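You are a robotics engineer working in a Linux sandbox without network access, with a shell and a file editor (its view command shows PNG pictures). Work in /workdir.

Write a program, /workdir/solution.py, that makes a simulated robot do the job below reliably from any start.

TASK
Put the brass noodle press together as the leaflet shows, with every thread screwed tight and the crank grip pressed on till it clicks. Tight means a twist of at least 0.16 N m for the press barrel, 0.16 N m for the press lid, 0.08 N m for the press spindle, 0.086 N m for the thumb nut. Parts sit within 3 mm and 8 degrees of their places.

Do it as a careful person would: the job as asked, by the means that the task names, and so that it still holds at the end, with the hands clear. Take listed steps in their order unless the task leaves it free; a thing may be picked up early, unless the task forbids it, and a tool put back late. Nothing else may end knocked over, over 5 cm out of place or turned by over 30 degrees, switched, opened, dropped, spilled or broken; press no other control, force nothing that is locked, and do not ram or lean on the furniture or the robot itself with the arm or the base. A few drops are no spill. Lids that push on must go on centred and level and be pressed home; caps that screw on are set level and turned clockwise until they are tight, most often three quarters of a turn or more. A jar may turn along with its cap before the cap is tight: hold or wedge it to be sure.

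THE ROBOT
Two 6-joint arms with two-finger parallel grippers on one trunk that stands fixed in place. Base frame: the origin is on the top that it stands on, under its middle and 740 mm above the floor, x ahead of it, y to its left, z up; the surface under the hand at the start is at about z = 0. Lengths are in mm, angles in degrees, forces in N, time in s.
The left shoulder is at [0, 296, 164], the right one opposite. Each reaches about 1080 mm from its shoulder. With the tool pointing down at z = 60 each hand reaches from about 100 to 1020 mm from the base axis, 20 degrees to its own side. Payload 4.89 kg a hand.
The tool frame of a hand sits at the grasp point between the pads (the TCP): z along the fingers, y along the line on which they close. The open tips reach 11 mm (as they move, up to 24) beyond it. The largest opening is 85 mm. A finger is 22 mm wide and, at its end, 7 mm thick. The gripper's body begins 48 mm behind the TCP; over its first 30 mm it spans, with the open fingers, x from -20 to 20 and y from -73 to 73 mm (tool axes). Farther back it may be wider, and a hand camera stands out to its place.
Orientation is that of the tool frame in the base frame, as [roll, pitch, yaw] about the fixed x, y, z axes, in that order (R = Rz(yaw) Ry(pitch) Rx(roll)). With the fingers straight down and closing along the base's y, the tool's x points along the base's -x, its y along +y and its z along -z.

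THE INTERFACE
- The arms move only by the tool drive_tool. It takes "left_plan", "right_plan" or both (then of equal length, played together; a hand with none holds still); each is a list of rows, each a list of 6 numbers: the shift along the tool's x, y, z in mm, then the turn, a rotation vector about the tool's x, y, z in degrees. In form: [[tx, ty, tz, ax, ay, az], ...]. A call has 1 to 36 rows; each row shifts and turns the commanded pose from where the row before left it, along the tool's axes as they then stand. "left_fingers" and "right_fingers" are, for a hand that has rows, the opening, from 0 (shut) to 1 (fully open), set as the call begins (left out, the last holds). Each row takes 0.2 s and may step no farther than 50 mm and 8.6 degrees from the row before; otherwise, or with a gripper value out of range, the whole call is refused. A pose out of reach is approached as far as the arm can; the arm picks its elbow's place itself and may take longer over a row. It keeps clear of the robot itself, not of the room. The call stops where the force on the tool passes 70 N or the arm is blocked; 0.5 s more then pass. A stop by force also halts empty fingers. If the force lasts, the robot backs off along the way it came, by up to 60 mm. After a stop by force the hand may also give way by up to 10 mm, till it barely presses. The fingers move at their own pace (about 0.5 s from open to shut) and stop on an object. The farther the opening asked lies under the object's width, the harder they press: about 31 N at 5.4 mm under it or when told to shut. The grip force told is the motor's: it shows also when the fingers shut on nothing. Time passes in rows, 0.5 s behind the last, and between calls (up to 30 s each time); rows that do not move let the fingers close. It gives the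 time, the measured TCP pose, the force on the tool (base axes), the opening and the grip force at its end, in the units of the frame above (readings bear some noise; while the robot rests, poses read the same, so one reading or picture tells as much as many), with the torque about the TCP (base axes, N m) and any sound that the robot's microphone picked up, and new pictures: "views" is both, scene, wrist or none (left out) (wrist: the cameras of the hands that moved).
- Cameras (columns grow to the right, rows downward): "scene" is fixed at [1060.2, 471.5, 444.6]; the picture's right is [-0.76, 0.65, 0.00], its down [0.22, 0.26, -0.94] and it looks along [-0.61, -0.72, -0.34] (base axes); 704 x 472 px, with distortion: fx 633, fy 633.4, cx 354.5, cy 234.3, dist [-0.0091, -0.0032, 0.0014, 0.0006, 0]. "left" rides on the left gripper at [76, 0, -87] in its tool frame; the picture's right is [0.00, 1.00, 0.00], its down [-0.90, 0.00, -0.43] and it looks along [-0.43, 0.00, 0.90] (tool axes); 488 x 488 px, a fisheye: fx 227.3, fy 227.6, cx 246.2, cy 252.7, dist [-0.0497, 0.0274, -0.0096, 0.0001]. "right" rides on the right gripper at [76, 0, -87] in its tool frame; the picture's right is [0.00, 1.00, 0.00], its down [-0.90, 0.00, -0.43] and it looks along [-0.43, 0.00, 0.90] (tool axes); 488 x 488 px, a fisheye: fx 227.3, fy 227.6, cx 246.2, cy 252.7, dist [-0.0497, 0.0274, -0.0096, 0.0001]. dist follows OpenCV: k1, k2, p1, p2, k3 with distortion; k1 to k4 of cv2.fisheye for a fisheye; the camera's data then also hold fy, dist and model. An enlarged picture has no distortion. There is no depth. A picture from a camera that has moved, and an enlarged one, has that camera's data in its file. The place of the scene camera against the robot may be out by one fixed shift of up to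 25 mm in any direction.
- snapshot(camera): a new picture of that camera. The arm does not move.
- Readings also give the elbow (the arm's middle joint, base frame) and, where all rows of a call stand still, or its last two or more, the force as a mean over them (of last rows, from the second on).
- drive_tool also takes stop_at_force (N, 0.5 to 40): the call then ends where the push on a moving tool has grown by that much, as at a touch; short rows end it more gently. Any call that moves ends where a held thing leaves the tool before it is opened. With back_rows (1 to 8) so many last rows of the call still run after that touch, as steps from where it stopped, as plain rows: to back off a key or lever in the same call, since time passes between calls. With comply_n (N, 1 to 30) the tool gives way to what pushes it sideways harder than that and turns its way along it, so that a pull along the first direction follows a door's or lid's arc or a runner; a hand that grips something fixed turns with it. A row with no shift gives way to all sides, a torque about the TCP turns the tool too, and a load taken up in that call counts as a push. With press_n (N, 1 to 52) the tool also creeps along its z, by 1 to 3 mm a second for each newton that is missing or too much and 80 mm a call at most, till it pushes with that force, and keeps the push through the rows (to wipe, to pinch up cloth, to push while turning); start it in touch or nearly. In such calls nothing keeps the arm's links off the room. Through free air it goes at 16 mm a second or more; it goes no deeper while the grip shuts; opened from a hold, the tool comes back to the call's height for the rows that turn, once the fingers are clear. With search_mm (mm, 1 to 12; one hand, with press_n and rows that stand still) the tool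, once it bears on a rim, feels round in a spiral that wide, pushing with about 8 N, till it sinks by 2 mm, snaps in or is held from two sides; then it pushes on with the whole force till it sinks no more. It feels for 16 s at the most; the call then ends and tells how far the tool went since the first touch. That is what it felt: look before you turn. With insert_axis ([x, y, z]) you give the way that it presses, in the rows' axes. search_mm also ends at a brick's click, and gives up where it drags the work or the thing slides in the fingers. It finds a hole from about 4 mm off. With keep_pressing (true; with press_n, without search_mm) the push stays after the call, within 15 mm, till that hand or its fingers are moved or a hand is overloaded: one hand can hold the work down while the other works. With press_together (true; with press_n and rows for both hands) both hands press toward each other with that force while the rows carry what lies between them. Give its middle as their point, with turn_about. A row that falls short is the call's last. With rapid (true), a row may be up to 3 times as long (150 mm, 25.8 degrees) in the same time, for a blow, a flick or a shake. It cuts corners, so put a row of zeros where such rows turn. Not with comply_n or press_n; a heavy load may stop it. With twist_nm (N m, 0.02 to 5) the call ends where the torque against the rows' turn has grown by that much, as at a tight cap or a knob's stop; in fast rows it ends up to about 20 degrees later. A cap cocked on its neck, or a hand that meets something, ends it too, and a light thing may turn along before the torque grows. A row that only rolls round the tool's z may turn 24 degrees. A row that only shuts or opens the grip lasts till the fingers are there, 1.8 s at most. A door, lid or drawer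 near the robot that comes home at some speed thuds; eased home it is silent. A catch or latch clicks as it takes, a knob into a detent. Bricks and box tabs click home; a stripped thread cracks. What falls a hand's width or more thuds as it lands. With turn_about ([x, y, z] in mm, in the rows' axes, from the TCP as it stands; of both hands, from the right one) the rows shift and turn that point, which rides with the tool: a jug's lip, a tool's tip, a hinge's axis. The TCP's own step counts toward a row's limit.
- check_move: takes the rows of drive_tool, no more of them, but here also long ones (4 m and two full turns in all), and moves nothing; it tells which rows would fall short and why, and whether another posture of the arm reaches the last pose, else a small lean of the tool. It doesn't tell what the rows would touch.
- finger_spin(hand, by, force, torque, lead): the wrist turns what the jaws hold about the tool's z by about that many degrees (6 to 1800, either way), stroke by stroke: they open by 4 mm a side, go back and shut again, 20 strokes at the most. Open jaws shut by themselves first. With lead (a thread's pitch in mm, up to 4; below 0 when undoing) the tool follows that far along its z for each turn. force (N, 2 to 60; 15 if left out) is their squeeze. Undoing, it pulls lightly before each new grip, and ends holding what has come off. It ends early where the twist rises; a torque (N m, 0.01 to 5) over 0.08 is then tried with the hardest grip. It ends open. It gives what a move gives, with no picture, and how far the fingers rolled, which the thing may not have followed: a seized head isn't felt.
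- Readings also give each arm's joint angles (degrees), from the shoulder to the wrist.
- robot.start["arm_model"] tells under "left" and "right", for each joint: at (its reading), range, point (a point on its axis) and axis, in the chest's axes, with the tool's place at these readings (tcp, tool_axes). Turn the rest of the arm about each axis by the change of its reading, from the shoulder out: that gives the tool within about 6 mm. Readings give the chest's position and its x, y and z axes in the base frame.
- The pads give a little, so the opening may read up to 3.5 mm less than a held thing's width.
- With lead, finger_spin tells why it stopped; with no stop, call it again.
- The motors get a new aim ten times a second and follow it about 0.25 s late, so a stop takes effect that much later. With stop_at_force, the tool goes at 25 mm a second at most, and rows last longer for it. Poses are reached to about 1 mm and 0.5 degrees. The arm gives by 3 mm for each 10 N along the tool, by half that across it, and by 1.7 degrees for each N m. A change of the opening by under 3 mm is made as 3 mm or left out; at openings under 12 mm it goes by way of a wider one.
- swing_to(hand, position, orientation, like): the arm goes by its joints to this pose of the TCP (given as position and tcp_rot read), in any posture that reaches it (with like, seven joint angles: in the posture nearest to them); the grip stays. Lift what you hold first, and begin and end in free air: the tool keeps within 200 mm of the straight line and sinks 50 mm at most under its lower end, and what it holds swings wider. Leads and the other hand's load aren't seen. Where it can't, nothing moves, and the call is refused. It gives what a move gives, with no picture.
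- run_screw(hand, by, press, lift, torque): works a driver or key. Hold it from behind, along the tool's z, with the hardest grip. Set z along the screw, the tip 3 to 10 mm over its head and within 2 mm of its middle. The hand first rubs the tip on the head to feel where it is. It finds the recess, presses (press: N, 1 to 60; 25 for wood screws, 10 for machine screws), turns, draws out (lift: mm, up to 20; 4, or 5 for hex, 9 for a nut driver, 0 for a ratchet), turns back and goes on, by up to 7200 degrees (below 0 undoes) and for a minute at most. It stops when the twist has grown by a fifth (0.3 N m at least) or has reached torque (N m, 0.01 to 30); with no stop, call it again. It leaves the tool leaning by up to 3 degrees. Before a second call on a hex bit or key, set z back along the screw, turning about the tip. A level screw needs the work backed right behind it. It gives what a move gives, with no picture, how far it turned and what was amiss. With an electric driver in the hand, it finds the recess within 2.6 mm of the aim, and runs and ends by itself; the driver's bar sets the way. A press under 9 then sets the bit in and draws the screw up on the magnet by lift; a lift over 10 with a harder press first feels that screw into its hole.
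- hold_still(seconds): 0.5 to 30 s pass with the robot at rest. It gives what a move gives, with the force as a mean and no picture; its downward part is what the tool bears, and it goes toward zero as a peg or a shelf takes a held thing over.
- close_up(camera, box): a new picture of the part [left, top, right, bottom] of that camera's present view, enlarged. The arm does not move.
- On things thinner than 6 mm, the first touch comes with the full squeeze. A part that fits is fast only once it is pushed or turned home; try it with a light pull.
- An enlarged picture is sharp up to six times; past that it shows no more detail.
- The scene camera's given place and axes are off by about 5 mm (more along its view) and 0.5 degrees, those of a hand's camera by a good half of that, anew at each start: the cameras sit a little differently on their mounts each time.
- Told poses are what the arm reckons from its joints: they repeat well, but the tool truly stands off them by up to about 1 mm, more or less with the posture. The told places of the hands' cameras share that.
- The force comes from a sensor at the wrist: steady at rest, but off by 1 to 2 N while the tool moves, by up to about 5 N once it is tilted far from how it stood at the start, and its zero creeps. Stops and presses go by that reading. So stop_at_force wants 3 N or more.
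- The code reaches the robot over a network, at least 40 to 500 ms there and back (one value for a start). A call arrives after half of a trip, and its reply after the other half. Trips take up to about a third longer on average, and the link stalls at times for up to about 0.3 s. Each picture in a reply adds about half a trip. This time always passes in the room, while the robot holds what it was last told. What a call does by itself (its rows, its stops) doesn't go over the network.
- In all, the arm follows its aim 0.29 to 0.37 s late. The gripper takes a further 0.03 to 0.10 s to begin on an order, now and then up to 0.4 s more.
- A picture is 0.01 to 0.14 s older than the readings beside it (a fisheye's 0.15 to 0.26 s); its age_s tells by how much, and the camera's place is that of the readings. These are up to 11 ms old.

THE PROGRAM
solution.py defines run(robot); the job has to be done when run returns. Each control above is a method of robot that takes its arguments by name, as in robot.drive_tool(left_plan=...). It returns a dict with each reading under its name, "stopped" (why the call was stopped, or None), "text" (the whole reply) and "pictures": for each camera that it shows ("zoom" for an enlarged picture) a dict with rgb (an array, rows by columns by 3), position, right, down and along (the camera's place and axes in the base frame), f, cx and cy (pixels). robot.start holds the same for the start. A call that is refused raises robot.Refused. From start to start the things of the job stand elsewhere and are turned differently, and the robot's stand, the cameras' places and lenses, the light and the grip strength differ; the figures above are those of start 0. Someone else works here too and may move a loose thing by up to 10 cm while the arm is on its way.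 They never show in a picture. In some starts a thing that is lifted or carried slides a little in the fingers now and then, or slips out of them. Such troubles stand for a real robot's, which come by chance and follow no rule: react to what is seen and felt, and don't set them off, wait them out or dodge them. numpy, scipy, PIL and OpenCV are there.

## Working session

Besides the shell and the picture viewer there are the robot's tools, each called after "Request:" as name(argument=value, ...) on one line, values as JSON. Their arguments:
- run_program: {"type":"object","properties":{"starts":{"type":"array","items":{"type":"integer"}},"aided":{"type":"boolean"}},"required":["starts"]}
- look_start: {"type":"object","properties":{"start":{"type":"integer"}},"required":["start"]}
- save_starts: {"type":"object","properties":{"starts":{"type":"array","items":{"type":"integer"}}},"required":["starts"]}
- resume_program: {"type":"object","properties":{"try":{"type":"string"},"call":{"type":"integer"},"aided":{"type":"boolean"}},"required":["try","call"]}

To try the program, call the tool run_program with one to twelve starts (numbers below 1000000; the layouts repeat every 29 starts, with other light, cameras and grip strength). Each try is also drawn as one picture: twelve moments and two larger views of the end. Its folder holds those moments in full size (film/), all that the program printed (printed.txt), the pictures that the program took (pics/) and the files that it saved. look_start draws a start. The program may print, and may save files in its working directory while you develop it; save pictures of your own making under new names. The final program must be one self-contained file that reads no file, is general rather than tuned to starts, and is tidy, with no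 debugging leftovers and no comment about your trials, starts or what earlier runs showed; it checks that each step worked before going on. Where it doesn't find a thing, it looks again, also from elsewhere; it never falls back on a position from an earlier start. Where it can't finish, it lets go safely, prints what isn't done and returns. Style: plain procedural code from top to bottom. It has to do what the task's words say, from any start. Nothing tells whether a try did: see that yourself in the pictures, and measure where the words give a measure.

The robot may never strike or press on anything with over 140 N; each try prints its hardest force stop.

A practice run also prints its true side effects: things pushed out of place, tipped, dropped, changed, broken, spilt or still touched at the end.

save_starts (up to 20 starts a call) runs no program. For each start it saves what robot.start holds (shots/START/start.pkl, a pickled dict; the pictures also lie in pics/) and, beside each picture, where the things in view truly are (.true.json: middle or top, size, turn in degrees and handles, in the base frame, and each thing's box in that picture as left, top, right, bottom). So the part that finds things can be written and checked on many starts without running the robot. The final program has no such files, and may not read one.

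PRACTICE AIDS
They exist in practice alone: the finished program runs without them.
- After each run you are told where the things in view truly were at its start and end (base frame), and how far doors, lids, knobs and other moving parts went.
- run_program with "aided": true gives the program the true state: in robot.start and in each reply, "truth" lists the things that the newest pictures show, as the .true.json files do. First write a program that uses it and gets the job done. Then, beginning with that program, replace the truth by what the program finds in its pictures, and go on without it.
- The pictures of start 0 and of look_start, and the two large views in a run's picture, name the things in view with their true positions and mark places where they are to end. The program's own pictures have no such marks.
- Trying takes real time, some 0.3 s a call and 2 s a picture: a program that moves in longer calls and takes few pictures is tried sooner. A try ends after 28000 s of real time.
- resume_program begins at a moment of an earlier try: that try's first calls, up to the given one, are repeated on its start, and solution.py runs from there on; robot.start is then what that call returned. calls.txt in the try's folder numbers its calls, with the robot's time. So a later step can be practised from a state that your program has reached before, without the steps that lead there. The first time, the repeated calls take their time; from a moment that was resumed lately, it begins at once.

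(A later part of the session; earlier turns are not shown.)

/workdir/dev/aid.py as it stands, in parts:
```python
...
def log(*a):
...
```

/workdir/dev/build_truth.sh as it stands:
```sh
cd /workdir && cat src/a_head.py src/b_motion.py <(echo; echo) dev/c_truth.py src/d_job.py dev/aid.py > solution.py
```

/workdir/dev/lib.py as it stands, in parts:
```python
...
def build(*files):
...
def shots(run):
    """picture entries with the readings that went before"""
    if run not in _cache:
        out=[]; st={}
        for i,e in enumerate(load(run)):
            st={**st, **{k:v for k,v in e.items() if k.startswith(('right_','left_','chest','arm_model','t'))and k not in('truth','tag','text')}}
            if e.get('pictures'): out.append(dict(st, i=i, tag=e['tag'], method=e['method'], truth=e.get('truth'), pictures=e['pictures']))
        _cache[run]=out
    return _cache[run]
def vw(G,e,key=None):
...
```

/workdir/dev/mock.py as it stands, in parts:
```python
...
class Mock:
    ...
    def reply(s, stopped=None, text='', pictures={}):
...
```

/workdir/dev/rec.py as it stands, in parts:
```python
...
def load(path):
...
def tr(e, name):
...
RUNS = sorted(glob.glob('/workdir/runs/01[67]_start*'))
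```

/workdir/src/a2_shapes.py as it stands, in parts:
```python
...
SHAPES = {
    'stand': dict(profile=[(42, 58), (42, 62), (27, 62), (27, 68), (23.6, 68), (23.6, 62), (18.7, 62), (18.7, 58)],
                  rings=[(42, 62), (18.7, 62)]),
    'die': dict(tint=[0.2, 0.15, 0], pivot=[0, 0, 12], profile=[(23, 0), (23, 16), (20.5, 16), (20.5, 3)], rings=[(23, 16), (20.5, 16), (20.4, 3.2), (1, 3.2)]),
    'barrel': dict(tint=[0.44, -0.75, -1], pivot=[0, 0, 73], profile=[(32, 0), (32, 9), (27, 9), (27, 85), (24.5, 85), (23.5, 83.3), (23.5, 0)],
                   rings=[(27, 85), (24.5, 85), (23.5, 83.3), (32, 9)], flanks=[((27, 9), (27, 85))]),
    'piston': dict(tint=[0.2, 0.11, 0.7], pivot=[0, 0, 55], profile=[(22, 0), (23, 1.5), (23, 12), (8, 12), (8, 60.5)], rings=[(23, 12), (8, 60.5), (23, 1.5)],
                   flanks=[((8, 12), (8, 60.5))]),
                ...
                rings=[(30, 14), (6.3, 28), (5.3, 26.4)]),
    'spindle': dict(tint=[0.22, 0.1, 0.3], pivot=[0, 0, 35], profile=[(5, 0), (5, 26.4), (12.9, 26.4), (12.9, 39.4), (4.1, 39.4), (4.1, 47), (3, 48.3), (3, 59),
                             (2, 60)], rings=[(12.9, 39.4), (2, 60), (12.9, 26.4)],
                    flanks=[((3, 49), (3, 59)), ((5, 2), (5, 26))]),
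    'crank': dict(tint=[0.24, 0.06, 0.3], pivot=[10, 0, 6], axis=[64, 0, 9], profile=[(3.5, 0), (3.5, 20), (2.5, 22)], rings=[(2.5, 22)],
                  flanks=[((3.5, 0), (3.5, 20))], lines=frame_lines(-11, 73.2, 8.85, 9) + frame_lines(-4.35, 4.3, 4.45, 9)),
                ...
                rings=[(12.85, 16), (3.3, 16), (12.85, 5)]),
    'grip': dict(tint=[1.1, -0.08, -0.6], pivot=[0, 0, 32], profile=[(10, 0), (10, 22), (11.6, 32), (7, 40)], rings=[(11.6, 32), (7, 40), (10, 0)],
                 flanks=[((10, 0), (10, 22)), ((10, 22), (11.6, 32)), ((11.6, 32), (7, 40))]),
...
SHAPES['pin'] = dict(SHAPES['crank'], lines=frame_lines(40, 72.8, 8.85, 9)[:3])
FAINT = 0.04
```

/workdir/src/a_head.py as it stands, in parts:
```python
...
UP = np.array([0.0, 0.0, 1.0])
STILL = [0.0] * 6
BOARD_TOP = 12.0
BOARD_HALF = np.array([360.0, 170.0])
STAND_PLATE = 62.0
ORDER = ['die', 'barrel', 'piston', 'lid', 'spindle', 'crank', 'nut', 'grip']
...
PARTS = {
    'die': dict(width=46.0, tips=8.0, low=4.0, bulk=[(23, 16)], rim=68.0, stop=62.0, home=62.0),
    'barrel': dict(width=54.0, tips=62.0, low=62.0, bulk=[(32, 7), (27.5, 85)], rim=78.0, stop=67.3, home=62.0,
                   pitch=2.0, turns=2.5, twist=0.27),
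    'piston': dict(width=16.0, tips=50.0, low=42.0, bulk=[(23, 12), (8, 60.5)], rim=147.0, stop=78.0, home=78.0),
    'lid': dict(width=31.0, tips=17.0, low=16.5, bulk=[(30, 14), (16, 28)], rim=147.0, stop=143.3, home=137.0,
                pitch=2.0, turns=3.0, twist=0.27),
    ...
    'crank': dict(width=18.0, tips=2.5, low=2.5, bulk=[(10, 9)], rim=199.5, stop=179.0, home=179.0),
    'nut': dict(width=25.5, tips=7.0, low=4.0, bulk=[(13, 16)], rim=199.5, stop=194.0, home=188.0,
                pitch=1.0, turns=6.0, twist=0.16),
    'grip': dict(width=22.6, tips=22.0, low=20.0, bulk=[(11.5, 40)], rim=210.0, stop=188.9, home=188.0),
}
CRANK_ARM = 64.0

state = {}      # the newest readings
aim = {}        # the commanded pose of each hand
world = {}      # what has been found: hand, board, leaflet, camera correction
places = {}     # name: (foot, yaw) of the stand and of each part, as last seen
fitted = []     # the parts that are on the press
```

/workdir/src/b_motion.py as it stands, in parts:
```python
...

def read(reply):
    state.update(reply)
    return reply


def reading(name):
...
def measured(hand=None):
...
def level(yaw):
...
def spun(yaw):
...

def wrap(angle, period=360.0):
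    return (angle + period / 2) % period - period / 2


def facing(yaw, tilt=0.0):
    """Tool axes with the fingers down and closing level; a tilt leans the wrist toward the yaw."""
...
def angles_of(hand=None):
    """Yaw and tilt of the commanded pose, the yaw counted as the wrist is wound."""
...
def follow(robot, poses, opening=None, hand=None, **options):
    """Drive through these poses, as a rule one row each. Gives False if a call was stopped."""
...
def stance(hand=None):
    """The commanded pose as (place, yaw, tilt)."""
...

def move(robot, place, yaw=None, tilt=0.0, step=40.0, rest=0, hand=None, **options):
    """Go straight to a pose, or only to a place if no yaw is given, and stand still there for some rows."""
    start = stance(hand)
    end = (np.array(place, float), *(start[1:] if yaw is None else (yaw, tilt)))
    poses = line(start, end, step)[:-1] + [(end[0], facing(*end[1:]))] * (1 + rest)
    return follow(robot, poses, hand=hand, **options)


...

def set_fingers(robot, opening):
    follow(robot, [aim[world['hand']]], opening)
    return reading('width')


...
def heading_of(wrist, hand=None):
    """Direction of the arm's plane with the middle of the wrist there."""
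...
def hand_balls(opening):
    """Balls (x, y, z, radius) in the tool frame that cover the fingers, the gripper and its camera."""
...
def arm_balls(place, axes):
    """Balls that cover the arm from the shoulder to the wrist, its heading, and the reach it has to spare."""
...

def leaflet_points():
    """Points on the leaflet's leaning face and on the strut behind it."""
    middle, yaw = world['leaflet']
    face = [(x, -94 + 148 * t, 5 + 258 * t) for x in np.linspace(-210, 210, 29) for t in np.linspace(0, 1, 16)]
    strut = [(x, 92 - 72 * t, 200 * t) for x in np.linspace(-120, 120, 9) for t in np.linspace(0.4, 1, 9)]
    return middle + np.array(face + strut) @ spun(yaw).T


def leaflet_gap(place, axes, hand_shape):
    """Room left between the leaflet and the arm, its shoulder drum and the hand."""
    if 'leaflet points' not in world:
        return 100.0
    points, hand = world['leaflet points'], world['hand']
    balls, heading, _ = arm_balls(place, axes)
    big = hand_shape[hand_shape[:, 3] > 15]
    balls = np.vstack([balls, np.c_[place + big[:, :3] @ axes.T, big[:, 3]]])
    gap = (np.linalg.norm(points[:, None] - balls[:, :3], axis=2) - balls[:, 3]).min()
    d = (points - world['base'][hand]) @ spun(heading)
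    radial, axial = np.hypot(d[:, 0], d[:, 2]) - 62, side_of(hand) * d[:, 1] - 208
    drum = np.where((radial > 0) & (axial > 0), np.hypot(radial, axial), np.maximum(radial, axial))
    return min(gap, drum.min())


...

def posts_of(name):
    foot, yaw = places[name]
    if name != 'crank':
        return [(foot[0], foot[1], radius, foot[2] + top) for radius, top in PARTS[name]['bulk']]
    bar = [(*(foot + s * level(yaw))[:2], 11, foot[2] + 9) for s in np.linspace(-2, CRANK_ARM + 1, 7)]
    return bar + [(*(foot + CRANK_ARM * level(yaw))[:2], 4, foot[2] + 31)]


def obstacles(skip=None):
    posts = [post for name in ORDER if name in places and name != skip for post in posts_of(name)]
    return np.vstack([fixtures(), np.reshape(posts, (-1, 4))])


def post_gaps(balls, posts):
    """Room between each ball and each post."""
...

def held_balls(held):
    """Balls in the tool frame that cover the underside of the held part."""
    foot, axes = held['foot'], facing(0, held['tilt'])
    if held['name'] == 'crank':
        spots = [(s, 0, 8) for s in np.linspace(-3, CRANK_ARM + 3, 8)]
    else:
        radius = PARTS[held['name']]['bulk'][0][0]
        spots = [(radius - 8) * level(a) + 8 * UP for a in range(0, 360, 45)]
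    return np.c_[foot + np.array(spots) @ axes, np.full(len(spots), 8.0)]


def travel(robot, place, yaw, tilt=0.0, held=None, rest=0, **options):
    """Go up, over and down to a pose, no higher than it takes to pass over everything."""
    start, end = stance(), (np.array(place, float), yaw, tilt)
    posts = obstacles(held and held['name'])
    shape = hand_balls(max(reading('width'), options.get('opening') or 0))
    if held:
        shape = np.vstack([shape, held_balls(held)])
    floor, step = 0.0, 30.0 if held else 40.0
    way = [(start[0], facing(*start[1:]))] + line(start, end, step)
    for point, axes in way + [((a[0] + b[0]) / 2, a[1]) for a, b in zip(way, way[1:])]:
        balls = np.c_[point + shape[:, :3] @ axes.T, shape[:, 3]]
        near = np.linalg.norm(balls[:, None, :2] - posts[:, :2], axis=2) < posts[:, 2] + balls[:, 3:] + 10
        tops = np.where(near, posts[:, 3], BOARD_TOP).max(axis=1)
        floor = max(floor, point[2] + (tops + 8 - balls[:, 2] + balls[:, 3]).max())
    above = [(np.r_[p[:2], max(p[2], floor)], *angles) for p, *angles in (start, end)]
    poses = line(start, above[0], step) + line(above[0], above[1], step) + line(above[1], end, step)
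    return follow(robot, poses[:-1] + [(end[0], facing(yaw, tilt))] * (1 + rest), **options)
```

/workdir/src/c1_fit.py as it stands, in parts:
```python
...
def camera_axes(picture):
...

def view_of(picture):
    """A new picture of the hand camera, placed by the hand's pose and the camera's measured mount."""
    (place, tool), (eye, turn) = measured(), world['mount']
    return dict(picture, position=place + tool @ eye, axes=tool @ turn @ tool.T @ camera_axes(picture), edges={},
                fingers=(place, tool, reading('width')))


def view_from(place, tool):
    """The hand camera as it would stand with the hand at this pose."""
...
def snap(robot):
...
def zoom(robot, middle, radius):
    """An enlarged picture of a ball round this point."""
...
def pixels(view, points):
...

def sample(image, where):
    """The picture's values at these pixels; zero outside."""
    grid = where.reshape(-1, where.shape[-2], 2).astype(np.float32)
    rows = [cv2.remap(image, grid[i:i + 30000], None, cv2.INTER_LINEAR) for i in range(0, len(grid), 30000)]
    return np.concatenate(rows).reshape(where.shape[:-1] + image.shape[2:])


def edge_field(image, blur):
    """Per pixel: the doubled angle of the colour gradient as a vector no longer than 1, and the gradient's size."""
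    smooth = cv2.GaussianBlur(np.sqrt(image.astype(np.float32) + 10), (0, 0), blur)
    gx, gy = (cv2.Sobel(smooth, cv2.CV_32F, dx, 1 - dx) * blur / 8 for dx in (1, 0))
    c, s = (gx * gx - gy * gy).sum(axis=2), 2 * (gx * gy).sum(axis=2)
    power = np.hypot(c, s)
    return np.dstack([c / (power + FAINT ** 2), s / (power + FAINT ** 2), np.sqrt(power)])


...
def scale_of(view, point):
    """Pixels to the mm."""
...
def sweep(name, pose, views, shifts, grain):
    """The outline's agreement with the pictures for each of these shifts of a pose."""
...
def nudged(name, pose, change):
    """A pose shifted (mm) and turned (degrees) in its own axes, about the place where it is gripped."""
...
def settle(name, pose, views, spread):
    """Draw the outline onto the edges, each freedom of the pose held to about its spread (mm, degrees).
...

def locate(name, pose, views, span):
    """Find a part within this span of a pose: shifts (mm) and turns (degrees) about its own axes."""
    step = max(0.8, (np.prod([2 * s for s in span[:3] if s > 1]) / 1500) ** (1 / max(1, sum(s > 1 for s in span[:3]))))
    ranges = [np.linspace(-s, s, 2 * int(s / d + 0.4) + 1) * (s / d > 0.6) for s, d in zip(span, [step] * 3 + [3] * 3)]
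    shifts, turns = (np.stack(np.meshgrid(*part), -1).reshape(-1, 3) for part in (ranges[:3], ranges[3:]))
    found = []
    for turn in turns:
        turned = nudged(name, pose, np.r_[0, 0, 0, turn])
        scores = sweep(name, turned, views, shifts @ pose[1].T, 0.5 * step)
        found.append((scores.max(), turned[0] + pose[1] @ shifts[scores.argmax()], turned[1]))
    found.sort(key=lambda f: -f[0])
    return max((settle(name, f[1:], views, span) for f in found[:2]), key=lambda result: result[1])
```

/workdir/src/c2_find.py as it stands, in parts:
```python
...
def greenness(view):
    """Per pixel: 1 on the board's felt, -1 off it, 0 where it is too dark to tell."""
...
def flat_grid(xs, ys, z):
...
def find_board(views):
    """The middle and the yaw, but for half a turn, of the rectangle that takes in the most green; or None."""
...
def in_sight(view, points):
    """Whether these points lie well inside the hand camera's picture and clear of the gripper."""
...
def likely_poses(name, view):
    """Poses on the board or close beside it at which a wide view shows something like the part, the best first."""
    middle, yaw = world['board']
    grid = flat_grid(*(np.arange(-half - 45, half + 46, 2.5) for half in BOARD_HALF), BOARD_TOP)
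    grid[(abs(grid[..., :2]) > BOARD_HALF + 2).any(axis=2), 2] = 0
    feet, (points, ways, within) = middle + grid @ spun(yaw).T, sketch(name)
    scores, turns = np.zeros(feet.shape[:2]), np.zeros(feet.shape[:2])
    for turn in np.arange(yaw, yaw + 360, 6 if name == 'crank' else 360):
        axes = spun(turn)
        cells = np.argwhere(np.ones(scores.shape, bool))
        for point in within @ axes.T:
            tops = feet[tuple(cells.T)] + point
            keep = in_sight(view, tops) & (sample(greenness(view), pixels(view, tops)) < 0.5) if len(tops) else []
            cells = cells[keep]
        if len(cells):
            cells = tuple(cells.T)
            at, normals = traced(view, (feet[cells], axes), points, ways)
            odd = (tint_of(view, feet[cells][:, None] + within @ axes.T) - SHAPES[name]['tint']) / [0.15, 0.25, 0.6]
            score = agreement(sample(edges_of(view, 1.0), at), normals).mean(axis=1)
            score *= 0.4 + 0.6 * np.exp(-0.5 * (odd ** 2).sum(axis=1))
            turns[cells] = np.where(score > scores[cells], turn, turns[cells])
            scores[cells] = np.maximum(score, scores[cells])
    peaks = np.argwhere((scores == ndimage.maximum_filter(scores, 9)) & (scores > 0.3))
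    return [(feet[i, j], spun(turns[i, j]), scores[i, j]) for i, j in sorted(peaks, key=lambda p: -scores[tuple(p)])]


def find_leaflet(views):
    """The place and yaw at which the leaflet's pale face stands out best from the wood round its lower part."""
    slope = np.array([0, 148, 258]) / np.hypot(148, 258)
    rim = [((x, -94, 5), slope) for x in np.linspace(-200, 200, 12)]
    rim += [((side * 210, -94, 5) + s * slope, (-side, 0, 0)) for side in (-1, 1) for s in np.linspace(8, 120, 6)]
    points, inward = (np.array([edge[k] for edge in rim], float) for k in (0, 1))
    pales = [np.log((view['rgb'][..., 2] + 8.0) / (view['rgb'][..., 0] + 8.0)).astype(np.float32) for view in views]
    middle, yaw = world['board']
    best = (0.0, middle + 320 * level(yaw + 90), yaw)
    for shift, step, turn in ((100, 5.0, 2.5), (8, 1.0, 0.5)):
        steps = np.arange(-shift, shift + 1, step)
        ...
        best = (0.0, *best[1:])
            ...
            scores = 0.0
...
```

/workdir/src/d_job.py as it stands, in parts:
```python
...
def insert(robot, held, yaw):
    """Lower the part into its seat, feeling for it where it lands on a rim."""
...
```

```bash
cd /workdir; python3 - <<'E'
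s=open('src/c1_fit.py').read()
a=s.index('def sample'); b=s.index('def edge_field')
s=s[:a]+'''def sample(image, where):
    """The picture's values at these pixels; zero outside."""
    count = where.size // 2
    grid = np.zeros((count // 1000 + 1, 1000, 2), np.float32)
    grid.reshape(-1, 2)[:count] = where.reshape(-1, 2)
    values = cv2.remap(image, grid, None, cv2.INTER_LINEAR).reshape(-1, *image.shape[2:])
    return values[:count].reshape(where.shape[:-1] + image.shape[2:])


'''+s[b:]
open('src/c1_fit.py','w').write(s)
s=open('src/c2_find.py').read()
s=s.replace("""            keep = in_sight(view, tops) & (sample(greenness(view), pixels(view, tops)) < 0.5) if len(tops) else []
            cells = cells[keep]
""","""            cells = cells[in_sight(view, tops) & (sample(greenness(view), pixels(view, tops)) < 0.5)]
""")
open('src/c2_find.py','w').write(s)
E
cd dev; (python3 t_ring.py 0 > ../tmp/o1.txt 2>&1 & python3 t_ring.py 1 > ../tmp/o2.txt 2>&1; wait); cat ../tmp/o1.txt ../tmp/o2.txt
```

```text
_start3 L 0.44 [ 3. -1.] -0.5 |di 0:85/3 0:73/5 |ba |pi 0:57/4 |li 0:85/5 0:88/1 |sp 0:45/5 0:73/6 |cr 0:74/107 |nu 0:71/4 |gr 0:71/2
_start1 L 0.47 [4. 1.] 0.0 |di 0:79/3 0:78/4 |ba 0:79/3 0:80/4 |pi 0:74/3 0:79/3 0:78/1 |li 0:61/5 0:93/2 |sp 0:65/4 1:42/9 |cr 0:72/104 |nu 0:79/2 |gr 0:50/1 0:85/2
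start12 L 0.41 [3. 3.] 0.5 |di 0:83/2 0:79/4 0:79/2 |ba |pi 0:69/3 0:73/2 |li 0:71/6 |sp 0:62/4 0:57/9 |cr 0:70/89 0:73/104 |nu 0:81/5 0:80/3 |gr 0:66/1 0:78/2
start18 L 0.40 [4. 1.] -1.0 |di 0:71/4 0:84/4 |ba |pi 0:86/4 X/4 |li 0:87/4 0:83/2 |sp 0:64/8 |cr 0:68/90 |nu 0:60/4 0:80/3 |gr 0:55/1 0:85/2
_start2 L 0.40 [3. 0.] 0.5 |di 0:71/4 0:85/2 |ba 0:77/4 0:86/2 |pi 0:90/7 0:80/4 |li 0:65/3 0:67/4 |sp 0:63/8 |cr 4:66/87 |nu 0:82/3 0:79/4 |gr 0:44/1 0:80/2
_start5 L 0.45 [3. 2.] -0.5 |di 0:85/3 1:53/2 |ba 0:45/1 0:62/2 |pi 0:76/2 |li X/3 0:90/1 |sp 0:71/6 |cr 1:69/86 |nu 0:82/3 |gr 0:49/1 0:87/2
57.4070508480072
_start8 L 0.39 [5. 1.] 0.5 |di 0:78/5 0:84/3 |ba 0:69/4 |pi 0:76/4 0:66/3 |li 0:89/3 0:94/1 |sp 0:67/11 |cr 2:71/91 |nu 0:85/2 |gr 0:49/1 0:87/2
start10 L 0.52 [3. 2.] 0.0 |di 0:71/4 0:80/2 |ba |pi 0:78/7 0:79/4 0:90/4 |li 0:91/5 0:81/3 |sp 0:57/8 |cr 0:75/82 |nu 0:80/5 0:83/6 |gr 0:42/1 0:85/2
start13 L 0.46 [3. 1.] -0.5 |di 0:79/4 |ba 0:80/3 0:77/3 |pi 0:77/8 0:64/4 0:88/1 |li 0:67/4 0:48/4 |sp 0:50/5 0:63/5 |cr 0:70/109 |nu 0:90/5 |gr 0:85/2
start19 L 0.50 [ 2. -1.] 0.0 |di 0:77/3 0:79/3 |ba 0:67/4 |pi 0:71/3 |li 0:84/6 0:90/1 |sp 0:42/9 |cr 0:76/93 |nu 0:81/4 0:88/4 |gr 0:82/2
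_start4 L 0.49 [ 3. -1.] 0.0 |di 0:85/5 0:82/2 |ba 0:90/5 0:80/2 0:71/3 |pi 0:58/5 0:68/3 |li 0:93/4 0:47/6 |sp 0:61/12 0:59/14 |cr 2:70/101 |nu 0:57/4 0:80/7 |gr 0:90/2
_start7 L 0.44 [3. 0.] 0.0 |di 0:83/5 0:64/5 0:67/1 |ba 0:70/3 0:86/3 |pi 0:74/6 0:73/3 |li 0:53/4 |sp 0:71/12 |cr 0:69/98 |nu 0:63/4 0:85/6 |gr 0:84/2
50.42679238319397
```

```bash
cd /workdir; python3 - <<'E'
s=open('src/c2_find.py').read()
s=s.replace("(x, -94, 5), slope","(x, -97, 5), slope").replace("(side * 210, -94, 5)","(side * 210, -97, 5)")
s=s.replace("score *= 0.4 + 0.6 *","score *= 0.25 + 0.75 *")
open('src/c2_find.py','w').write(s)
s=open('src/a2_shapes.py').read()
s=s.replace("FAINT = 0.04","SHAPES['stem'] = dict(rings=[(8, 60.5)], pivot=[0, 0, 60])\nFAINT = 0.04")
open('src/a2_shapes.py','w').write(s)
E
cd dev; cat > t_fit.py <<'E'
from lib import *
np.set_printoptions(suppress=True,linewidth=220)
G=build('a_head.py','a2_shapes.py','b_motion.py','c1_fit.py','c2_find.py'); globals().update({k:v for k,v in G.items() if k[0]!='_'})
CAL=pickle.load(open('/workdir/tmp/cal.pkl','rb'))
def yaw_of(R): return np.degrees(np.arctan2(R[1,0],R[0,0]))
if sys.argv[1]=='0':
  for name in ORDER:
    o=[];ex=[]
    for run in RUNS:
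        world['mount']=CAL[run]; S=[e for e in shots(run) if e['tag']=='see_fitted '+name]; V=[vw(G,e) for e in S]
        st=tr(shots(run)[1],'stand'); c=np.r_[st['centre'][:2],PARTS[name]['home']]; t=tr(S[0],name) or dict(yaw=0); cr=tr(S[0],'crank')
        R=spun(t['yaw']+2) if name=='crank' else np.eye(3)
        if name=='grip': c=c+64*level(cr['yaw'])
        W=V[1::2] if name in('nut','crank') else V[::2] if name=='grip' else V
        pose,sh=locate('stem' if name=='piston' else name,(c,R),W,[3,3,5,1,9 if name=='crank' else 1,5*(name=='crank')])
        o.append((*(pose[0]-c),np.degrees(np.arccos(pose[1][2,2])),sh))
        if name=='spindle':
            q,s2=locate('square',pose,V,[.3,.3,.3,0,0,45]); ex.append((wrap(yaw_of(q[1])-t['yaw'],90),s2))
            for tag in('see_between','see_taken'):
                e=[e for e in shots(run) if e['tag']==tag+' spindle'][-1]; v=vw(G,e); tt=tr(e,name)
                p,_=locate(name,(np.r_[tt['centre'][:2],tt['foot_top_z'][0]],np.eye(3)),[v],[3,3,.5,4,4,0]); q,s2=locate('square',p,[v],[.3,.3,.3,0,0,45]); ex[-1]+=(wrap(yaw_of(q[1])-tt['yaw'],90),s2)
            e=[e for e in shots(run) if e['tag']=='see_held spindle'][-1]; ex[-1]+=(wrap(t['yaw']-tr(e,name)['yaw'],90),)
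        if name=='nut':
            Rc=spun(cr['yaw']+2); p,s2=locate('pin',(np.r_[pose[0][:2],179],Rc),V[::2],[1,1,1,1,1,5]); pin=p[0]+p[1]@[64,0,31]
            ex.append((*((pin-np.r_[pose[0][:2],210])@spun(cr['yaw'])),s2))
    o=np.array(o); print(name,'mean',o.mean(0).round(2),'std',o.std(0).round(2),'minshare',o[:,4].min().round(2),'z',o[:,2].min().round(1),o[:,2].max().round(1))
    if ex: print(np.round(ex,2).T)
else:
  for name in ORDER:
    line=name
    for other in ORDER:
        if other==name: continue
        best=0
        for run in RUNS[:4]:
            world['mount']=CAL[run]; e=[e for e in shots(run) if e['tag']=='see_between '+other][-1]; e=[x for x in shots(run) if x['tag']=='see_loose '+other and x['i']<e['i']][-1]
            v=vw(G,e); t=tr(e,other); top=np.r_[t['centre'][:2],12+SHAPES[other]['rings'][0][1]]; ray=top-v['position']
            f=top+ray*(12+SHAPES[name]['rings'][0][1]-top[2])/ray[2]; f[2]=12
            best=max(best,locate(name,(f,spun(t['yaw'])),[v],[10,10,.5,0,0,0])[1])
        line+=f' {other} {best:.2f}'
    print(line)
E
(python3 t_fit.py 0 > ../tmp/o1.txt 2>&1 & python3 t_fit.py 1 > ../tmp/o2.txt 2>&1; wait); cat ../tmp/o1.txt ../tmp/o2.txt
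```

```text
die mean [ 0.28  0.08 -0.03  0.15  0.91] std [0.48 0.22 0.13 0.1  0.03] minshare 0.81 z -0.3 0.2
barrel mean [-0.07 -0.07  0.26  0.1   0.7 ] std [0.46 0.47 0.18 0.09 0.07] minshare 0.56 z -0.1 0.5
piston mean [0.49 0.01 0.16 0.16 0.96] std [0.51 0.41 0.2  0.18 0.08] minshare 0.69 z -0.2 0.5
lid mean [ 0.08 -0.05  0.57  0.16  0.77] std [0.43 0.3  0.14 0.06 0.04] minshare 0.67 z 0.3 0.8
spindle mean [ 0.07 -0.06 -0.05  0.13  0.72] std [0.31 0.18 0.21 0.09 0.07] minshare 0.55 z -0.6 0.2
[[  0.09  -1.04  -0.37  -0.72   0.44  -0.28  -0.54   0.64  -0.31  -0.63   0.18  -0.75]
 [  0.55   0.69   0.78   0.74   0.73   0.7    0.76   0.6    0.63   0.83   0.76   0.66]
 [ -0.42  -0.07   0.33  -0.27   0.9    0.08  -0.3   -0.38  -1.16  -0.54   0.58   0.8 ]
 [  0.55   0.6    0.63   0.6    0.57   0.75   0.64   0.61   0.79   0.6    0.6    0.55]
 [  0.01  -0.37   1.37  -0.64   0.87  -0.04  -1.54  -0.67  -0.45   0.11  -0.16  -0.5 ]
 [  0.53   0.57   0.52   0.53   0.44   0.68   0.64   0.58   0.71   0.6    0.67   0.49]
 [ -2.     1.     1.    -7.   -11.     0.    -1.   -20.     8.     0.    -2.     0.  ]]
crank mean [-0.01 -0.08  0.39  6.65  0.72] std [0.25 0.24 0.54 0.43 0.04] minshare 0.64 z -0.3 1.2
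nut mean [ 0.08  0.12 -0.54  0.33  0.76] std [0.3  0.27 0.12 0.21 0.03] minshare 0.68 z -0.8 -0.4
[[64.57 63.95 63.65 63.78 64.36 63.71 63.9  64.13 63.74 63.87 63.6  63.98]
 [ 0.29  0.13  0.4  -0.29  0.73  0.1   0.37  0.76  0.79  0.37  0.05 -0.04]
 [-1.35 -0.99 -0.61 -0.34 -2.   -0.4  -0.23  0.1  -0.76 -0.54 -0.48 -0.5 ]
 [ 0.66  0.82  0.71  0.76  0.67  0.81  0.84  0.8   0.81  0.95  0.81  0.86]]
grip mean [-0.06 -0.22 -0.23  0.15  0.74] std [0.57 0.41 0.22 0.1  0.06] minshare 0.61 z -0.6 0.1
die barrel 0.21 piston 0.22 lid 0.18 spindle 0.15 crank 0.15 nut 0.16 grip 0.15
barrel die 0.19 piston 0.12 lid 0.21 spindle 0.11 crank 0.12 nut 0.12 grip 0.13
piston die 0.23 barrel 0.26 lid 0.16 spindle 0.19 crank 0.17 nut 0.26 grip 0.15
lid die 0.26 barrel 0.25 piston 0.17 spindle 0.16 crank 0.13 nut 0.17 grip 0.15
spindle die 0.27 barrel 0.21 piston 0.20 lid 0.24 crank 0.19 nut 0.29 grip 0.19
crank die 0.19 barrel 0.15 piston 0.11 lid 0.15 spindle 0.18 nut 0.24 grip 0.16
nut die 0.28 barrel 0.17 piston 0.13 lid 0.20 spindle 0.23 crank 0.09 grip 0.45
grip die 0.27 barrel 0.20 piston 0.16 lid 0.20 spindle 0.24 crank 0.15 nut 0.33
```

```bash
cd /workdir; python3 - <<'E'
import pickle
st=pickle.load(open('shots/0/start.pkl','rb')); print(st['arm_model']['right']['range'])
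s=open('src/c1_fit.py').read()
s=s.replace('''def view_of(picture):
    """A new picture of the hand camera, placed by the hand's pose and the camera's measured mount."""
    (place, tool), (eye, turn) = measured(), world['mount']
    return dict(picture, position=place + tool @ eye, axes=tool @ turn @ tool.T @ camera_axes(picture), edges={},
                fingers=(place, tool, reading('width')))
''','''def view_of(picture):
    """A picture of the hand camera, placed by the hand's pose at that time and the camera's measured mount."""
    picture = {'fingers': (*measured(), reading('width')), 'edges': {}, **picture}
    (place, tool, _), (eye, turn) = picture['fingers'], world['mount']
    return dict(picture, position=place + tool @ eye, axes=tool @ turn @ tool.T @ camera_axes(picture))
''')
a=s.index('def locate')
s=s[:a]+'''def locate(name, pose, views, span):
    """Find a part within this span of a pose: shifts (mm) and turns (degrees) about its own axes."""
    wide = [2 * s for s in span[:3] if s > 1]
    step = max(0.8, (np.prod(wide) / 1500) ** (1 / max(1, len(wide))))
    ranges = [np.linspace(-s, s, 2 * int(s / d + 0.4) + 1) * (s / d > 0.6) for s, d in zip(span, [step] * 3 + [3] * 3)]
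    shifts, turns = (np.stack(np.meshgrid(*part), -1).reshape(-1, 3) for part in (ranges[:3], ranges[3:]))
    found = []
    for turn in turns:
        turned = nudged(name, pose, np.r_[0, 0, 0, turn])
        scores = sweep(name, turned, views, shifts @ pose[1].T, 0.5 * step)
        found.append((scores.max(), turned[0] + pose[1] @ shifts[scores.argmax()], turned[1]))
    found.sort(key=lambda f: -f[0])
    if step > 1.3:
        return locate(name, found[0][1:], views, np.minimum(span, [1.5 * step] * 3 + [3] * 3))
    return max((settle(name, f[1:], views, span) for f in found[:2]), key=lambda result: result[1])
'''
open('src/c1_fit.py','w').write(s)

s=open('src/c2_find.py').read()
a=s.index('def find_leaflet')
s=s[:a]+'''def fit_border(views, images, rim, middle, yaw, stages):
    """Place and yaw at which the images step up most across a rim, given as (point, way inward), and that step.
    Each stage tries shifts up to so far, in steps so long, and seven turns of so many degrees either way."""
    points, inward = (np.array([edge[k] for edge in rim], float) for k in (0, 1))
    for far, step, turn in stages:
        steps = np.arange(-far, far + 1, step)
        spots, tries = flat_grid(steps, steps, 0).reshape(-1, 1, 3) + middle, []
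        for angle in yaw + turn * np.arange(-7, 8):
            inner, outer = (spots + (points + s * (1.5 + 0.7 * step) * inward) @ spun(angle).T for s in (1, -1))
            scores = sum((np.clip(sample(image, pixels(view, inner)) - sample(image, pixels(view, outer)), 0, 1)
                          * in_sight(view, outer)).mean(axis=1) for view, image in zip(views, images))
            tries.append((spots[scores.argmax(), 0], angle, scores.max()))
        middle, yaw, score = max(tries, key=lambda t: t[2])
    return middle, yaw, score


def true_up_board(views):
    """Fit the felt's border closely, and turn the board's frame so that its wooden holders lie where they belong."""
    (x, y), z = BOARD_HALF, BOARD_TOP
    rim = [((t * x, s * y, z), (0, -s, 0)) for s in (-1, 1) for t in np.linspace(-0.95, 0.95, 16)]
    rim += [((s * x, t * y, z), (-s, 0, 0)) for s in (-1, 1) for t in np.linspace(-0.9, 0.9, 8)]
    images = [greenness(view) / 2 for view in views]
    middle, yaw, _ = fit_border(views, images, rim, *world['board'], [(24, 4, 0.7), (4, 1, 0.15)])
    holders = [(130 + a, 70 + b, 40) for a in (-10, 10) for b in (-10, 10)]
    holders += [(a, b, 20) for a in (173, 223) for b in (-93, -67)]
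    green = {}
    for angle in (yaw, yaw + 180):
        points = middle + np.array(holders) @ spun(angle).T
        votes = np.concatenate([sample(greenness(v), pixels(v, points))[in_sight(v, points)] for v in views])
        green[angle] = votes.sum() / (len(votes) + 1)
    world['board'] = (middle, wrap(min(green, key=green.get)))


def find_leaflet(views):
    """Fit the lower part of the leaflet's pale face against the wood round it. Gives whether it showed."""
    slope = np.array([0, 148, 258]) / np.hypot(148, 258)
    rim = [((x, -97, 5), slope) for x in np.linspace(-200, 200, 12)]
    rim += [((side * 210, -97, 5) + s * slope, (-side, 0, 0)) for side in (-1, 1) for s in np.linspace(8, 120, 6)]
    images = [np.float32(3.3 * np.log((view['rgb'][..., 2] + 8.0) / (view['rgb'][..., 0] + 8.0))) for view in views]
    middle, yaw = world['board']
    middle, yaw, score = fit_border(views, images, rim, middle + 320 * level(yaw + 90), yaw, [(100, 5, 2.5), (8, 1, 0.5)])
    log('leaflet', middle, yaw, score)
    if score > 0.5:
        world['leaflet'] = leaflet_points(middle, yaw)
    return score > 0.5
'''
open('src/c2_find.py','w').write(s)

s=open('src/b_motion.py').read()
s=s.replace('''def leaflet_points():
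    """Points on the leaflet's leaning face and on the strut behind it."""
    middle, yaw = world['leaflet']
''','''def leaflet_points(middle, yaw):
    """Points on the leaflet's leaning face and on the strut behind it."""
''')
s=s.replace("'leaflet points'","'leaflet'")
s=s.replace('''def read(reply):
    state.update(reply)
''','''def read(reply):
    state.update(reply)
    world['clicked'] = world.get('clicked') or 'snap' in reply['text'] or 'click' in reply['text']
''')
s=s.replace('''def wrap(angle''','''def yaw_of(axes):
    return np.degrees(np.arctan2(axes[1, 0], axes[0, 0]))


def lean_of(axes):
    return np.degrees(np.arccos(np.clip(axes[2, 2], -1, 1)))


def wrap(angle''')
a=s.index('def move('); b=s.index('def set_fingers')
s=s[:a]+'''def move(robot, place, yaw, tilt=0.0, step=40.0, rest=0, hand=None, **options):
    """Go straight to a pose and stand still there for some rows."""
    end = (np.array(place, float), yaw, tilt)
    poses = line(stance(hand), end, step)[:-1] + [(end[0], facing(yaw, tilt))] * (1 + rest)
    return follow(robot, poses, hand=hand, **options)


def straight(start, end, step):
    count = max(1, int(np.ceil(np.linalg.norm(end - start) / step)))
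    return [start + (end - start) * (i + 1) / count for i in range(count)]


def shift(robot, place, step=40.0, rest=0, **options):
    """Go straight to a place without turning."""
    start, axes = aim[world['hand']]
    return follow(robot, [(p, axes) for p in straight(start, place, step) + [place] * rest], **options)


def rise(robot, height, **options):
    return shift(robot, aim[world['hand']][0] + height * UP, **options)


def rise_to(robot, height, **options):
    if aim[world['hand']][0][2] < height - 1:
        rise(robot, height - aim[world['hand']][0][2], **options)


'''+s[b:]
a=s.index('def posts_of'); b=s.index('def obstacles')
s=s[:a]+'''def balls_of(name, pose):
    """Balls (x, y, z, radius) that cover a part."""
    if name == 'crank':
        balls = [(x, y, 4.5, 5.5) for x in np.linspace(-7, 69, 9) for y in (-4.5, 4.5)] + [(CRANK_ARM, 0, 27, 4)]
    else:
        balls, bottom = [], 0.0
        for radius, top in PARTS[name]['bulk']:
            size = min(radius, 6.0)
            heights = np.linspace(bottom + size, max(top - size, bottom + size), 1 + int((top - bottom) / 10))
            balls += [(*((radius - size) * level(a))[:2], z, size) for z in heights for a in range(0, 360, 45)]
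            bottom = top
    balls = np.array(balls)
    return np.c_[pose[0] + balls[:, :3] @ pose[1].T, balls[:, 3]]


def posts_of(name):
    foot, axes = places[name]
    if name == 'crank' or lean_of(axes) > 5:
        return [(x, y, radius, z + radius) for x, y, z, radius in balls_of(name, places[name])]
    return [(foot[0], foot[1], radius, foot[2] + top) for radius, top in PARTS[name]['bulk']]


'''+s[b:]
a=s.index('def held_balls'); b=s.index('def travel')
s=s[:a]+s[b:]
s=s.replace("held_balls(held)","balls_of(held['name'], held['pose'])")
s=s.replace('''    posts = [post for name in ORDER if name in places and name != skip''','''    posts = [post for name in ORDER if name in places and name != skip''')
open('src/b_motion.py','w').write(s)
s=open('src/a_head.py').read()
s=s.replace("places = {}     # name: (foot, yaw) of the stand and of each part, as last seen","places = {}     # name: (foot, axes) of the stand and of each part, as last seen")
s=s.replace("STILL = [0.0] * 6\n","")
s=s.replace("home=137.0","home=137.4").replace("home=188.0,\n                pitch=1.0","home=187.6,\n                pitch=1.0")
open('src/a_head.py','w').write(s)
E
cat > src/c3_see.py <<'E'


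# ---------------------------------------------------------------- looking

def part_zoom(robot, name, pose, margin):
    balls = balls_of(name, pose)
    view = view_from(*measured())
    middle = (balls[:, :3].min(axis=0) + balls[:, :3].max(axis=0)) / 2
    across = np.linalg.norm(pixels(view, balls[:, :3]) - pixels(view, middle), axis=1).max() / scale_of(view, middle)
    return zoom(robot, middle, across + 6 + margin)


def see_loose(robot, name, pose, reach):
    """Look closely for a part within this reach of a pose, on each level that it may stand on. Gives its pose."""
    (foot, axes), (middle, yaw) = pose, world['board']
    over = (abs((foot - middle) @ spun(yaw))[:2] - BOARD_HALF).max()
    levels = [BOARD_TOP] * int(over < 15) + [0.0] * int(over > -15) + [CRANK_REST] * int(name == 'crank')
    view, lean = part_zoom(robot, name, pose, reach), 3.0 if lean_of(axes) > 2 else 0.0
    ray = foot + axes @ SHAPES[name]['pivot'] - view['position']
    span = [reach, reach, 0.5 + lean, lean, lean, min(reach, 6) * (name == 'crank')]
    fits = [locate(name, (foot + ray * (z - foot[2]) / ray[2], axes), [view], span)
            for z in (levels if foot[2] < 40 and reach > 5 else [foot[2]])]
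    pose, share = max(fits, key=lambda fit: fit[1])
    log('loose', name, pose[0].round(1), round(share, 2), miss(name, pose))
    return pose if share > SHAPES[name].get('sure', 0.5) else None


def in_hand(name, pose, share):
    """How a part at this pose lies in the hand: its pose in the tool frame and the hand's tilt that sets it upright."""
    place, tool = measured()
    axes = tool.T @ pose[1]
    tilt = np.degrees(np.arctan2(axes[0, 2], -axes[2, 2]))
    return dict(name=name, pose=(tool.T @ (pose[0] - place), axes), share=share, tilt=tilt if abs(tilt) > 2.5 else 0.0)


def pose_of(held):
    place, tool = measured()
    return place + tool @ held['pose'][0], tool @ held['pose'][1]


def see_taken(robot, name):
    """How the part lies in the fingers that have just shut on it, or None."""
    foot, axes = places[name]
    if name != 'crank':
        closing = measured()[1][:, 1]
        ahead = np.cross(closing, axes[:, 2]) / np.linalg.norm(np.cross(closing, axes[:, 2]))
        axes = np.column_stack([ahead, np.cross(axes[:, 2], ahead), axes[:, 2]])
    view, loose = part_zoom(robot, name, (foot, axes), 4), SHAPES[name].get('wobble', 0.4)
    pose, share = locate(name, (foot, axes), [view], [1.5, 1.5, 0.3, loose, loose, 2.0 * (name == 'crank')])
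    log('taken', name, round(share, 2), 'lean', round(lean_of(pose[1]), 1), 'in tool', in_hand(name, pose, 0)['pose'][0].round(2))
    if share < 0.4:
        return None
    held = in_hand(name, pose, share)
    if name == 'spindle':
        held['square'] = yaw_of(locate('square', pose, [view], [0.3, 0.3, 0.3, 0, 0, 45])[0][1]) - angles_of()[0]
    return held


def see_held(robot, held):
    """Measure the carried part again, as it may have slid. Gives whether it showed."""
    name, pose = held['name'], pose_of(held)
    view, loose = part_zoom(robot, name, pose, 6), SHAPES[name].get('wobble', 0.4)
    fits = [settle(name, pose, [view], [0.7, 0.3, 1, loose / 3, 1.5, 0.5 * (name == 'crank')])]
    for span in ([1, 0.5, 6, loose, 9, 0.5], [5, 1, 12, loose, 18, 0.5]):
        if max(share for _, share in fits) < (0.85 if len(fits) == 1 else 0.7) * held['share']:
            fits.append(locate(name, pose, [view], span))
    found, share = max(fits, key=lambda fit: fit[1])
    d = (found[0] - pose[0]) @ pose[1]
    log('SLID' if np.linalg.norm(d) > 1.5 or share < 0.5 else 'held', name, d.round(1), 'lean', round(lean_of(found[1]), 1), round(share, 2), len(fits))
    if share > 0.4:
        held.update(in_hand(name, found, held['share']))
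    return share > 0.4


def see_on_press(robot, name):
    """Look at the part's seat from two sides. Notes where the part stands there, and gives whether it does."""
    part, target = PARTS[name], world['target']
    top = max([post[3] for other in fitted for post in posts_of(other)] + [part['stop'] + part['bulk'][-1][1]])
    pose = (np.r_[target[:2], part['home']], spun(world['crank yaw'] if name == 'crank' else 0))
    heading, views = heading_of(target), []
    for side in (-90, 90) if angles_of()[0] < heading else (90, -90):
        travel(robot, np.r_[target[:2], top + 45], heading + side, opening=85, rest=1)
        views.append(part_zoom(robot, name, pose, 8))
    shape, droop = 'stem' if name == 'piston' else name, 9 if name == 'crank' else 1
    found, share = locate(shape, pose, views, [3, 3, 3, 1, droop, 5 * (name == 'crank')])
    if share < 0.48:
        half = (part['rim'] - part['home']) / 2
        found, share = locate(name, (pose[0] + half * UP, pose[1]), views, [6, 6, half + 4, 9, 9, 0])
    log('on press', name, (found[0] - pose[0]).round(2), 'lean', round(lean_of(found[1]), 1), round(share, 2))
    places.pop(name, None)
    if share < 0.48:
        return False
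    places[name] = found
    if name == 'spindle':
        world['square'] = yaw_of(locate('square', found, views, [0.3, 0.3, 0.3, 0, 0, 45])[0][1])
    return True


def see_pin(robot):
    """Measure the crank's pin from two sides and make it the target."""
    pose = (np.r_[places['nut'][0][:2], PARTS['crank']['home']], spun(yaw_of(places['crank'][1])))
    pin = np.array([CRANK_ARM, 0, 31])
    heading, views = heading_of(pose[0] + pose[1] @ pin), []
    for side in (-90, 90) if angles_of()[0] < heading else (90, -90):
        travel(robot, pose[0] + pose[1] @ pin + 45 * UP, heading + side, opening=85, rest=1)
        views.append(zoom(robot, pose[0] + pose[1] @ pin - 12 * UP, 32))
    for turn in (6, 45):
        found, share = locate('pin', pose, views, [1, 1, 1, 1, 1, turn])
        log('pin', (found[0] + found[1] @ pin).round(1), round(share, 2), round(yaw_of(found[1]), 1))
        if share > 0.5:
            places['crank'], world['target'] = found, found[0] + found[1] @ pin
            return True
    return False


def viewpoints():
    """Poses (place, yaw, tilt) high over the board that the arm can take up with room to spare."""
    (middle, board_yaw), posts, shape, poses = world['board'], obstacles(), hand_balls(85), []
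    for along in (-260, -130, 0, 130, 260):
        eye = middle + along * level(board_yaw) + 357 * UP
        for turn, tilt in [(turn, tilt) for turn in (0, 90, 180, 270) for tilt in (0, 25)]:
            yaw = heading_of(eye) + wrap(board_yaw + turn - heading_of(eye))
            axes = facing(yaw, tilt)
            place = eye - axes @ world['mount'][0]
            _, heading, spare = arm_balls(place, axes)
            clear = post_gaps(np.c_[place + shape[:, :3] @ axes.T, shape[:, 3]], posts).min()
            if min(spare, clear, leaflet_gap(place, axes, shape)) > 12 and abs(yaw - heading) < 150:
                poses.append((place, yaw, tilt))
    return poses


def claimed(name, pose, view):
    """Whether another thing stands at this pose or between it and the camera."""
    top = pose[0] + pose[1] @ SHAPES[name]['pivot']
    sight = np.array([(*(top + s * (view['position'] - top)), 0) for s in np.linspace(0, 0.5, 30)])
    posts = obstacles(name)
    return post_gaps(sight, posts[posts[:, 2] > 6]).min() < -2


def survey(robot, near=None):
    """Look over the board from one viewpoint after another till all parts are found, first round this point."""
    middle, yaw = world['board']
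    cells = np.vstack([flat_grid(np.linspace(-390, 390, 27), np.linspace(-195, 195, 14), z).reshape(-1, 3)
                       for z in (BOARD_TOP, 90)]) @ spun(yaw).T + middle
    need = np.ones(len(cells))
    if near is not None:
        need = 0.03 + np.exp(-0.5 * (np.linalg.norm((cells - near)[:, :2], axis=1) / 90) ** 2)
    rise_to(robot, 265)
    poses = viewpoints()
    views = [view_from(place, facing(yaw, tilt)) for place, yaw, tilt in poses]
    seen = [in_sight(view, cells) * (300 / np.linalg.norm(cells - view['position'], axis=1)).clip(0, 1) ** 2
            for view in views]
    for _ in range(min(7, len(poses))):
        if all(name in places for name in ORDER):
            break
        best = int(np.argmax([need @ cover for cover in seen]))
        need *= 1 - 0.9 * seen.pop(best)
        travel(robot, *poses.pop(best), opening=85, rest=1)
        view = snap(robot)
        for name in [name for name in ORDER if name not in places]:
            guesses = [pose[:2] for pose in likely_poses(name, view) if not claimed(name, pose, view)][:3]
            rest = middle + spun(yaw) @ [160, -80, CRANK_REST]
            if name == 'crank' and in_sight(view, rest + np.outer([-10, 75], level(yaw))).all():
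                guesses.insert(0, (rest, spun(yaw)))
            found = next(filter(None, (see_loose(robot, name, pose, 9) for pose in guesses)), None)
            if found:
                places[name] = found
    log('SURVEY' if any(n not in places for n in ORDER) else 'survey', 'missing', [n for n in ORDER if n not in places])


def calibrate(sightings):
    """Put the camera's mount right so that all sightings of the stand's plate, as (view, middle), agree."""
    def misses(guess):
        turn, rows = Rotation.from_rotvec(guess[3:6], degrees=True).as_matrix(), [guess[:3] / 3, guess[3:6] / 0.3]
        for view, plate in sightings:
            tool, ray = view['fingers'][1], plate - view['position']
            off = view['position'] + tool @ (guess[:3] + turn @ tool.T @ ray) - np.r_[guess[6:], STAND_PLATE]
            rows.append((off - 0.7 * ray * (off @ ray) / (ray @ ray)) / 0.15)
        return np.concatenate(rows)

    result = optimize.least_squares(misses, np.r_[np.zeros(6), sightings[-1][1][:2]], loss='soft_l1', f_scale=3)
    log('calibrate', result.x.round(2), (0.15 * abs(result.fun[6:]).max()).round(2), len(sightings))
    world['mount'] = (world['mount'][0] + result.x[:3], Rotation.from_rotvec(result.x[3:6], degrees=True).as_matrix())
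    world['target'] = np.r_[result.x[6:], 0]
    places['stand'] = (world['target'], np.eye(3))


def look_around(robot):
    """Find the board, the stand, the leaflet and the parts, and measure the hand camera on the way."""
    pictures = robot.start['pictures']
    views = [dict(picture, axes=camera_axes(picture)) for picture in pictures.values()]
    board = find_board(views)
    hand, other = ('left', 'right') if board and board[0][1] > 0 else ('right', 'left')
    (place, tool), camera = measured(hand), pictures[hand]
    world.update(hand=hand, mount=(tool.T @ (camera['position'] - place), np.eye(3)),
                 lens=dict(camera, axes=tool.T @ camera_axes(camera), size=len(camera['rgb'])))
    move(robot, np.r_[aim[other][0][:2], max(360, aim[other][0][2])], 0, hand=other)
    move(robot, world['base'][other] * [1, 1, 0] + [390, 0, 360], 0, hand=other)
    rise_to(robot, 330)
    for y in (-300, -50, 200):
        if board is None:
            move(robot, [500, y, 400], 0, rest=1)
            views.append(snap(robot))
            board = find_board(views)
    if board is None:
        return False
    world['board'], stand, reach = board, board[0], [40, 40, 12]
    heading, sightings, views = heading_of(stand), [], []
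    for height, turn in ((300, 0), (200, 120), (120, 120), (120, 0), (120, -120), (200, -120)):
        if height < 200 and not sightings:
            return False
        move(robot, np.r_[(stand - 70 * (height > 250) * level(heading))[:2], height], heading + turn, rest=1)
        view = zoom(robot, stand + STAND_PLATE * UP, 42 + reach[0])
        pose, share = locate('stand', (stand, np.eye(3)), [view], [*reach, 0, 0, 0])
        log('stand', pose[0].round(1), round(share, 2))
        if share > 0.6:
            sightings.append((view, pose[0] + STAND_PLATE * UP))
            stand, reach = pose[0], [16, 16, 4]
        if height >= 200:
            views.append(snap(robot))
    if len(sightings) < 4:
        return False
    calibrate(sightings)
    views = [view_of(view) for view in views]
    true_up_board(views)
    log('board', world['board'])
    if not find_leaflet(views):
        move(robot, np.r_[world['board'][0][:2], 330], heading + wrap(world['board'][1] - 90 - heading), rest=1)
        find_leaflet(views + [snap(robot)])
    survey(robot)
    return True
E
python3 - <<'E'
s=open('/workdir/src/a2_shapes.py').read()
s=s.replace("'piston': dict(","'piston': dict(wobble=3, ").replace("'spindle': dict(","'spindle': dict(wobble=3, ").replace("'grip': dict(","'grip': dict(wobble=3, ").replace("'crank': dict(","'crank': dict(sure=0.6, ")
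open('/workdir/src/a2_shapes.py','w').write(s)
s=open('/workdir/src/a_head.py').read()
s=s.replace("CRANK_ARM = 64.0","CRANK_ARM = 64.0\nCRANK_REST = 20.0")
open('/workdir/src/a_head.py','w').write(s)
E
```

```text
[[-170.0, 170.0], [-95.0, 112.0], [0.0, 0.0], [2.0, 164.0], [-66.0, 273.0], [-170.0, 170.0], [-175.0, 175.0]]
```

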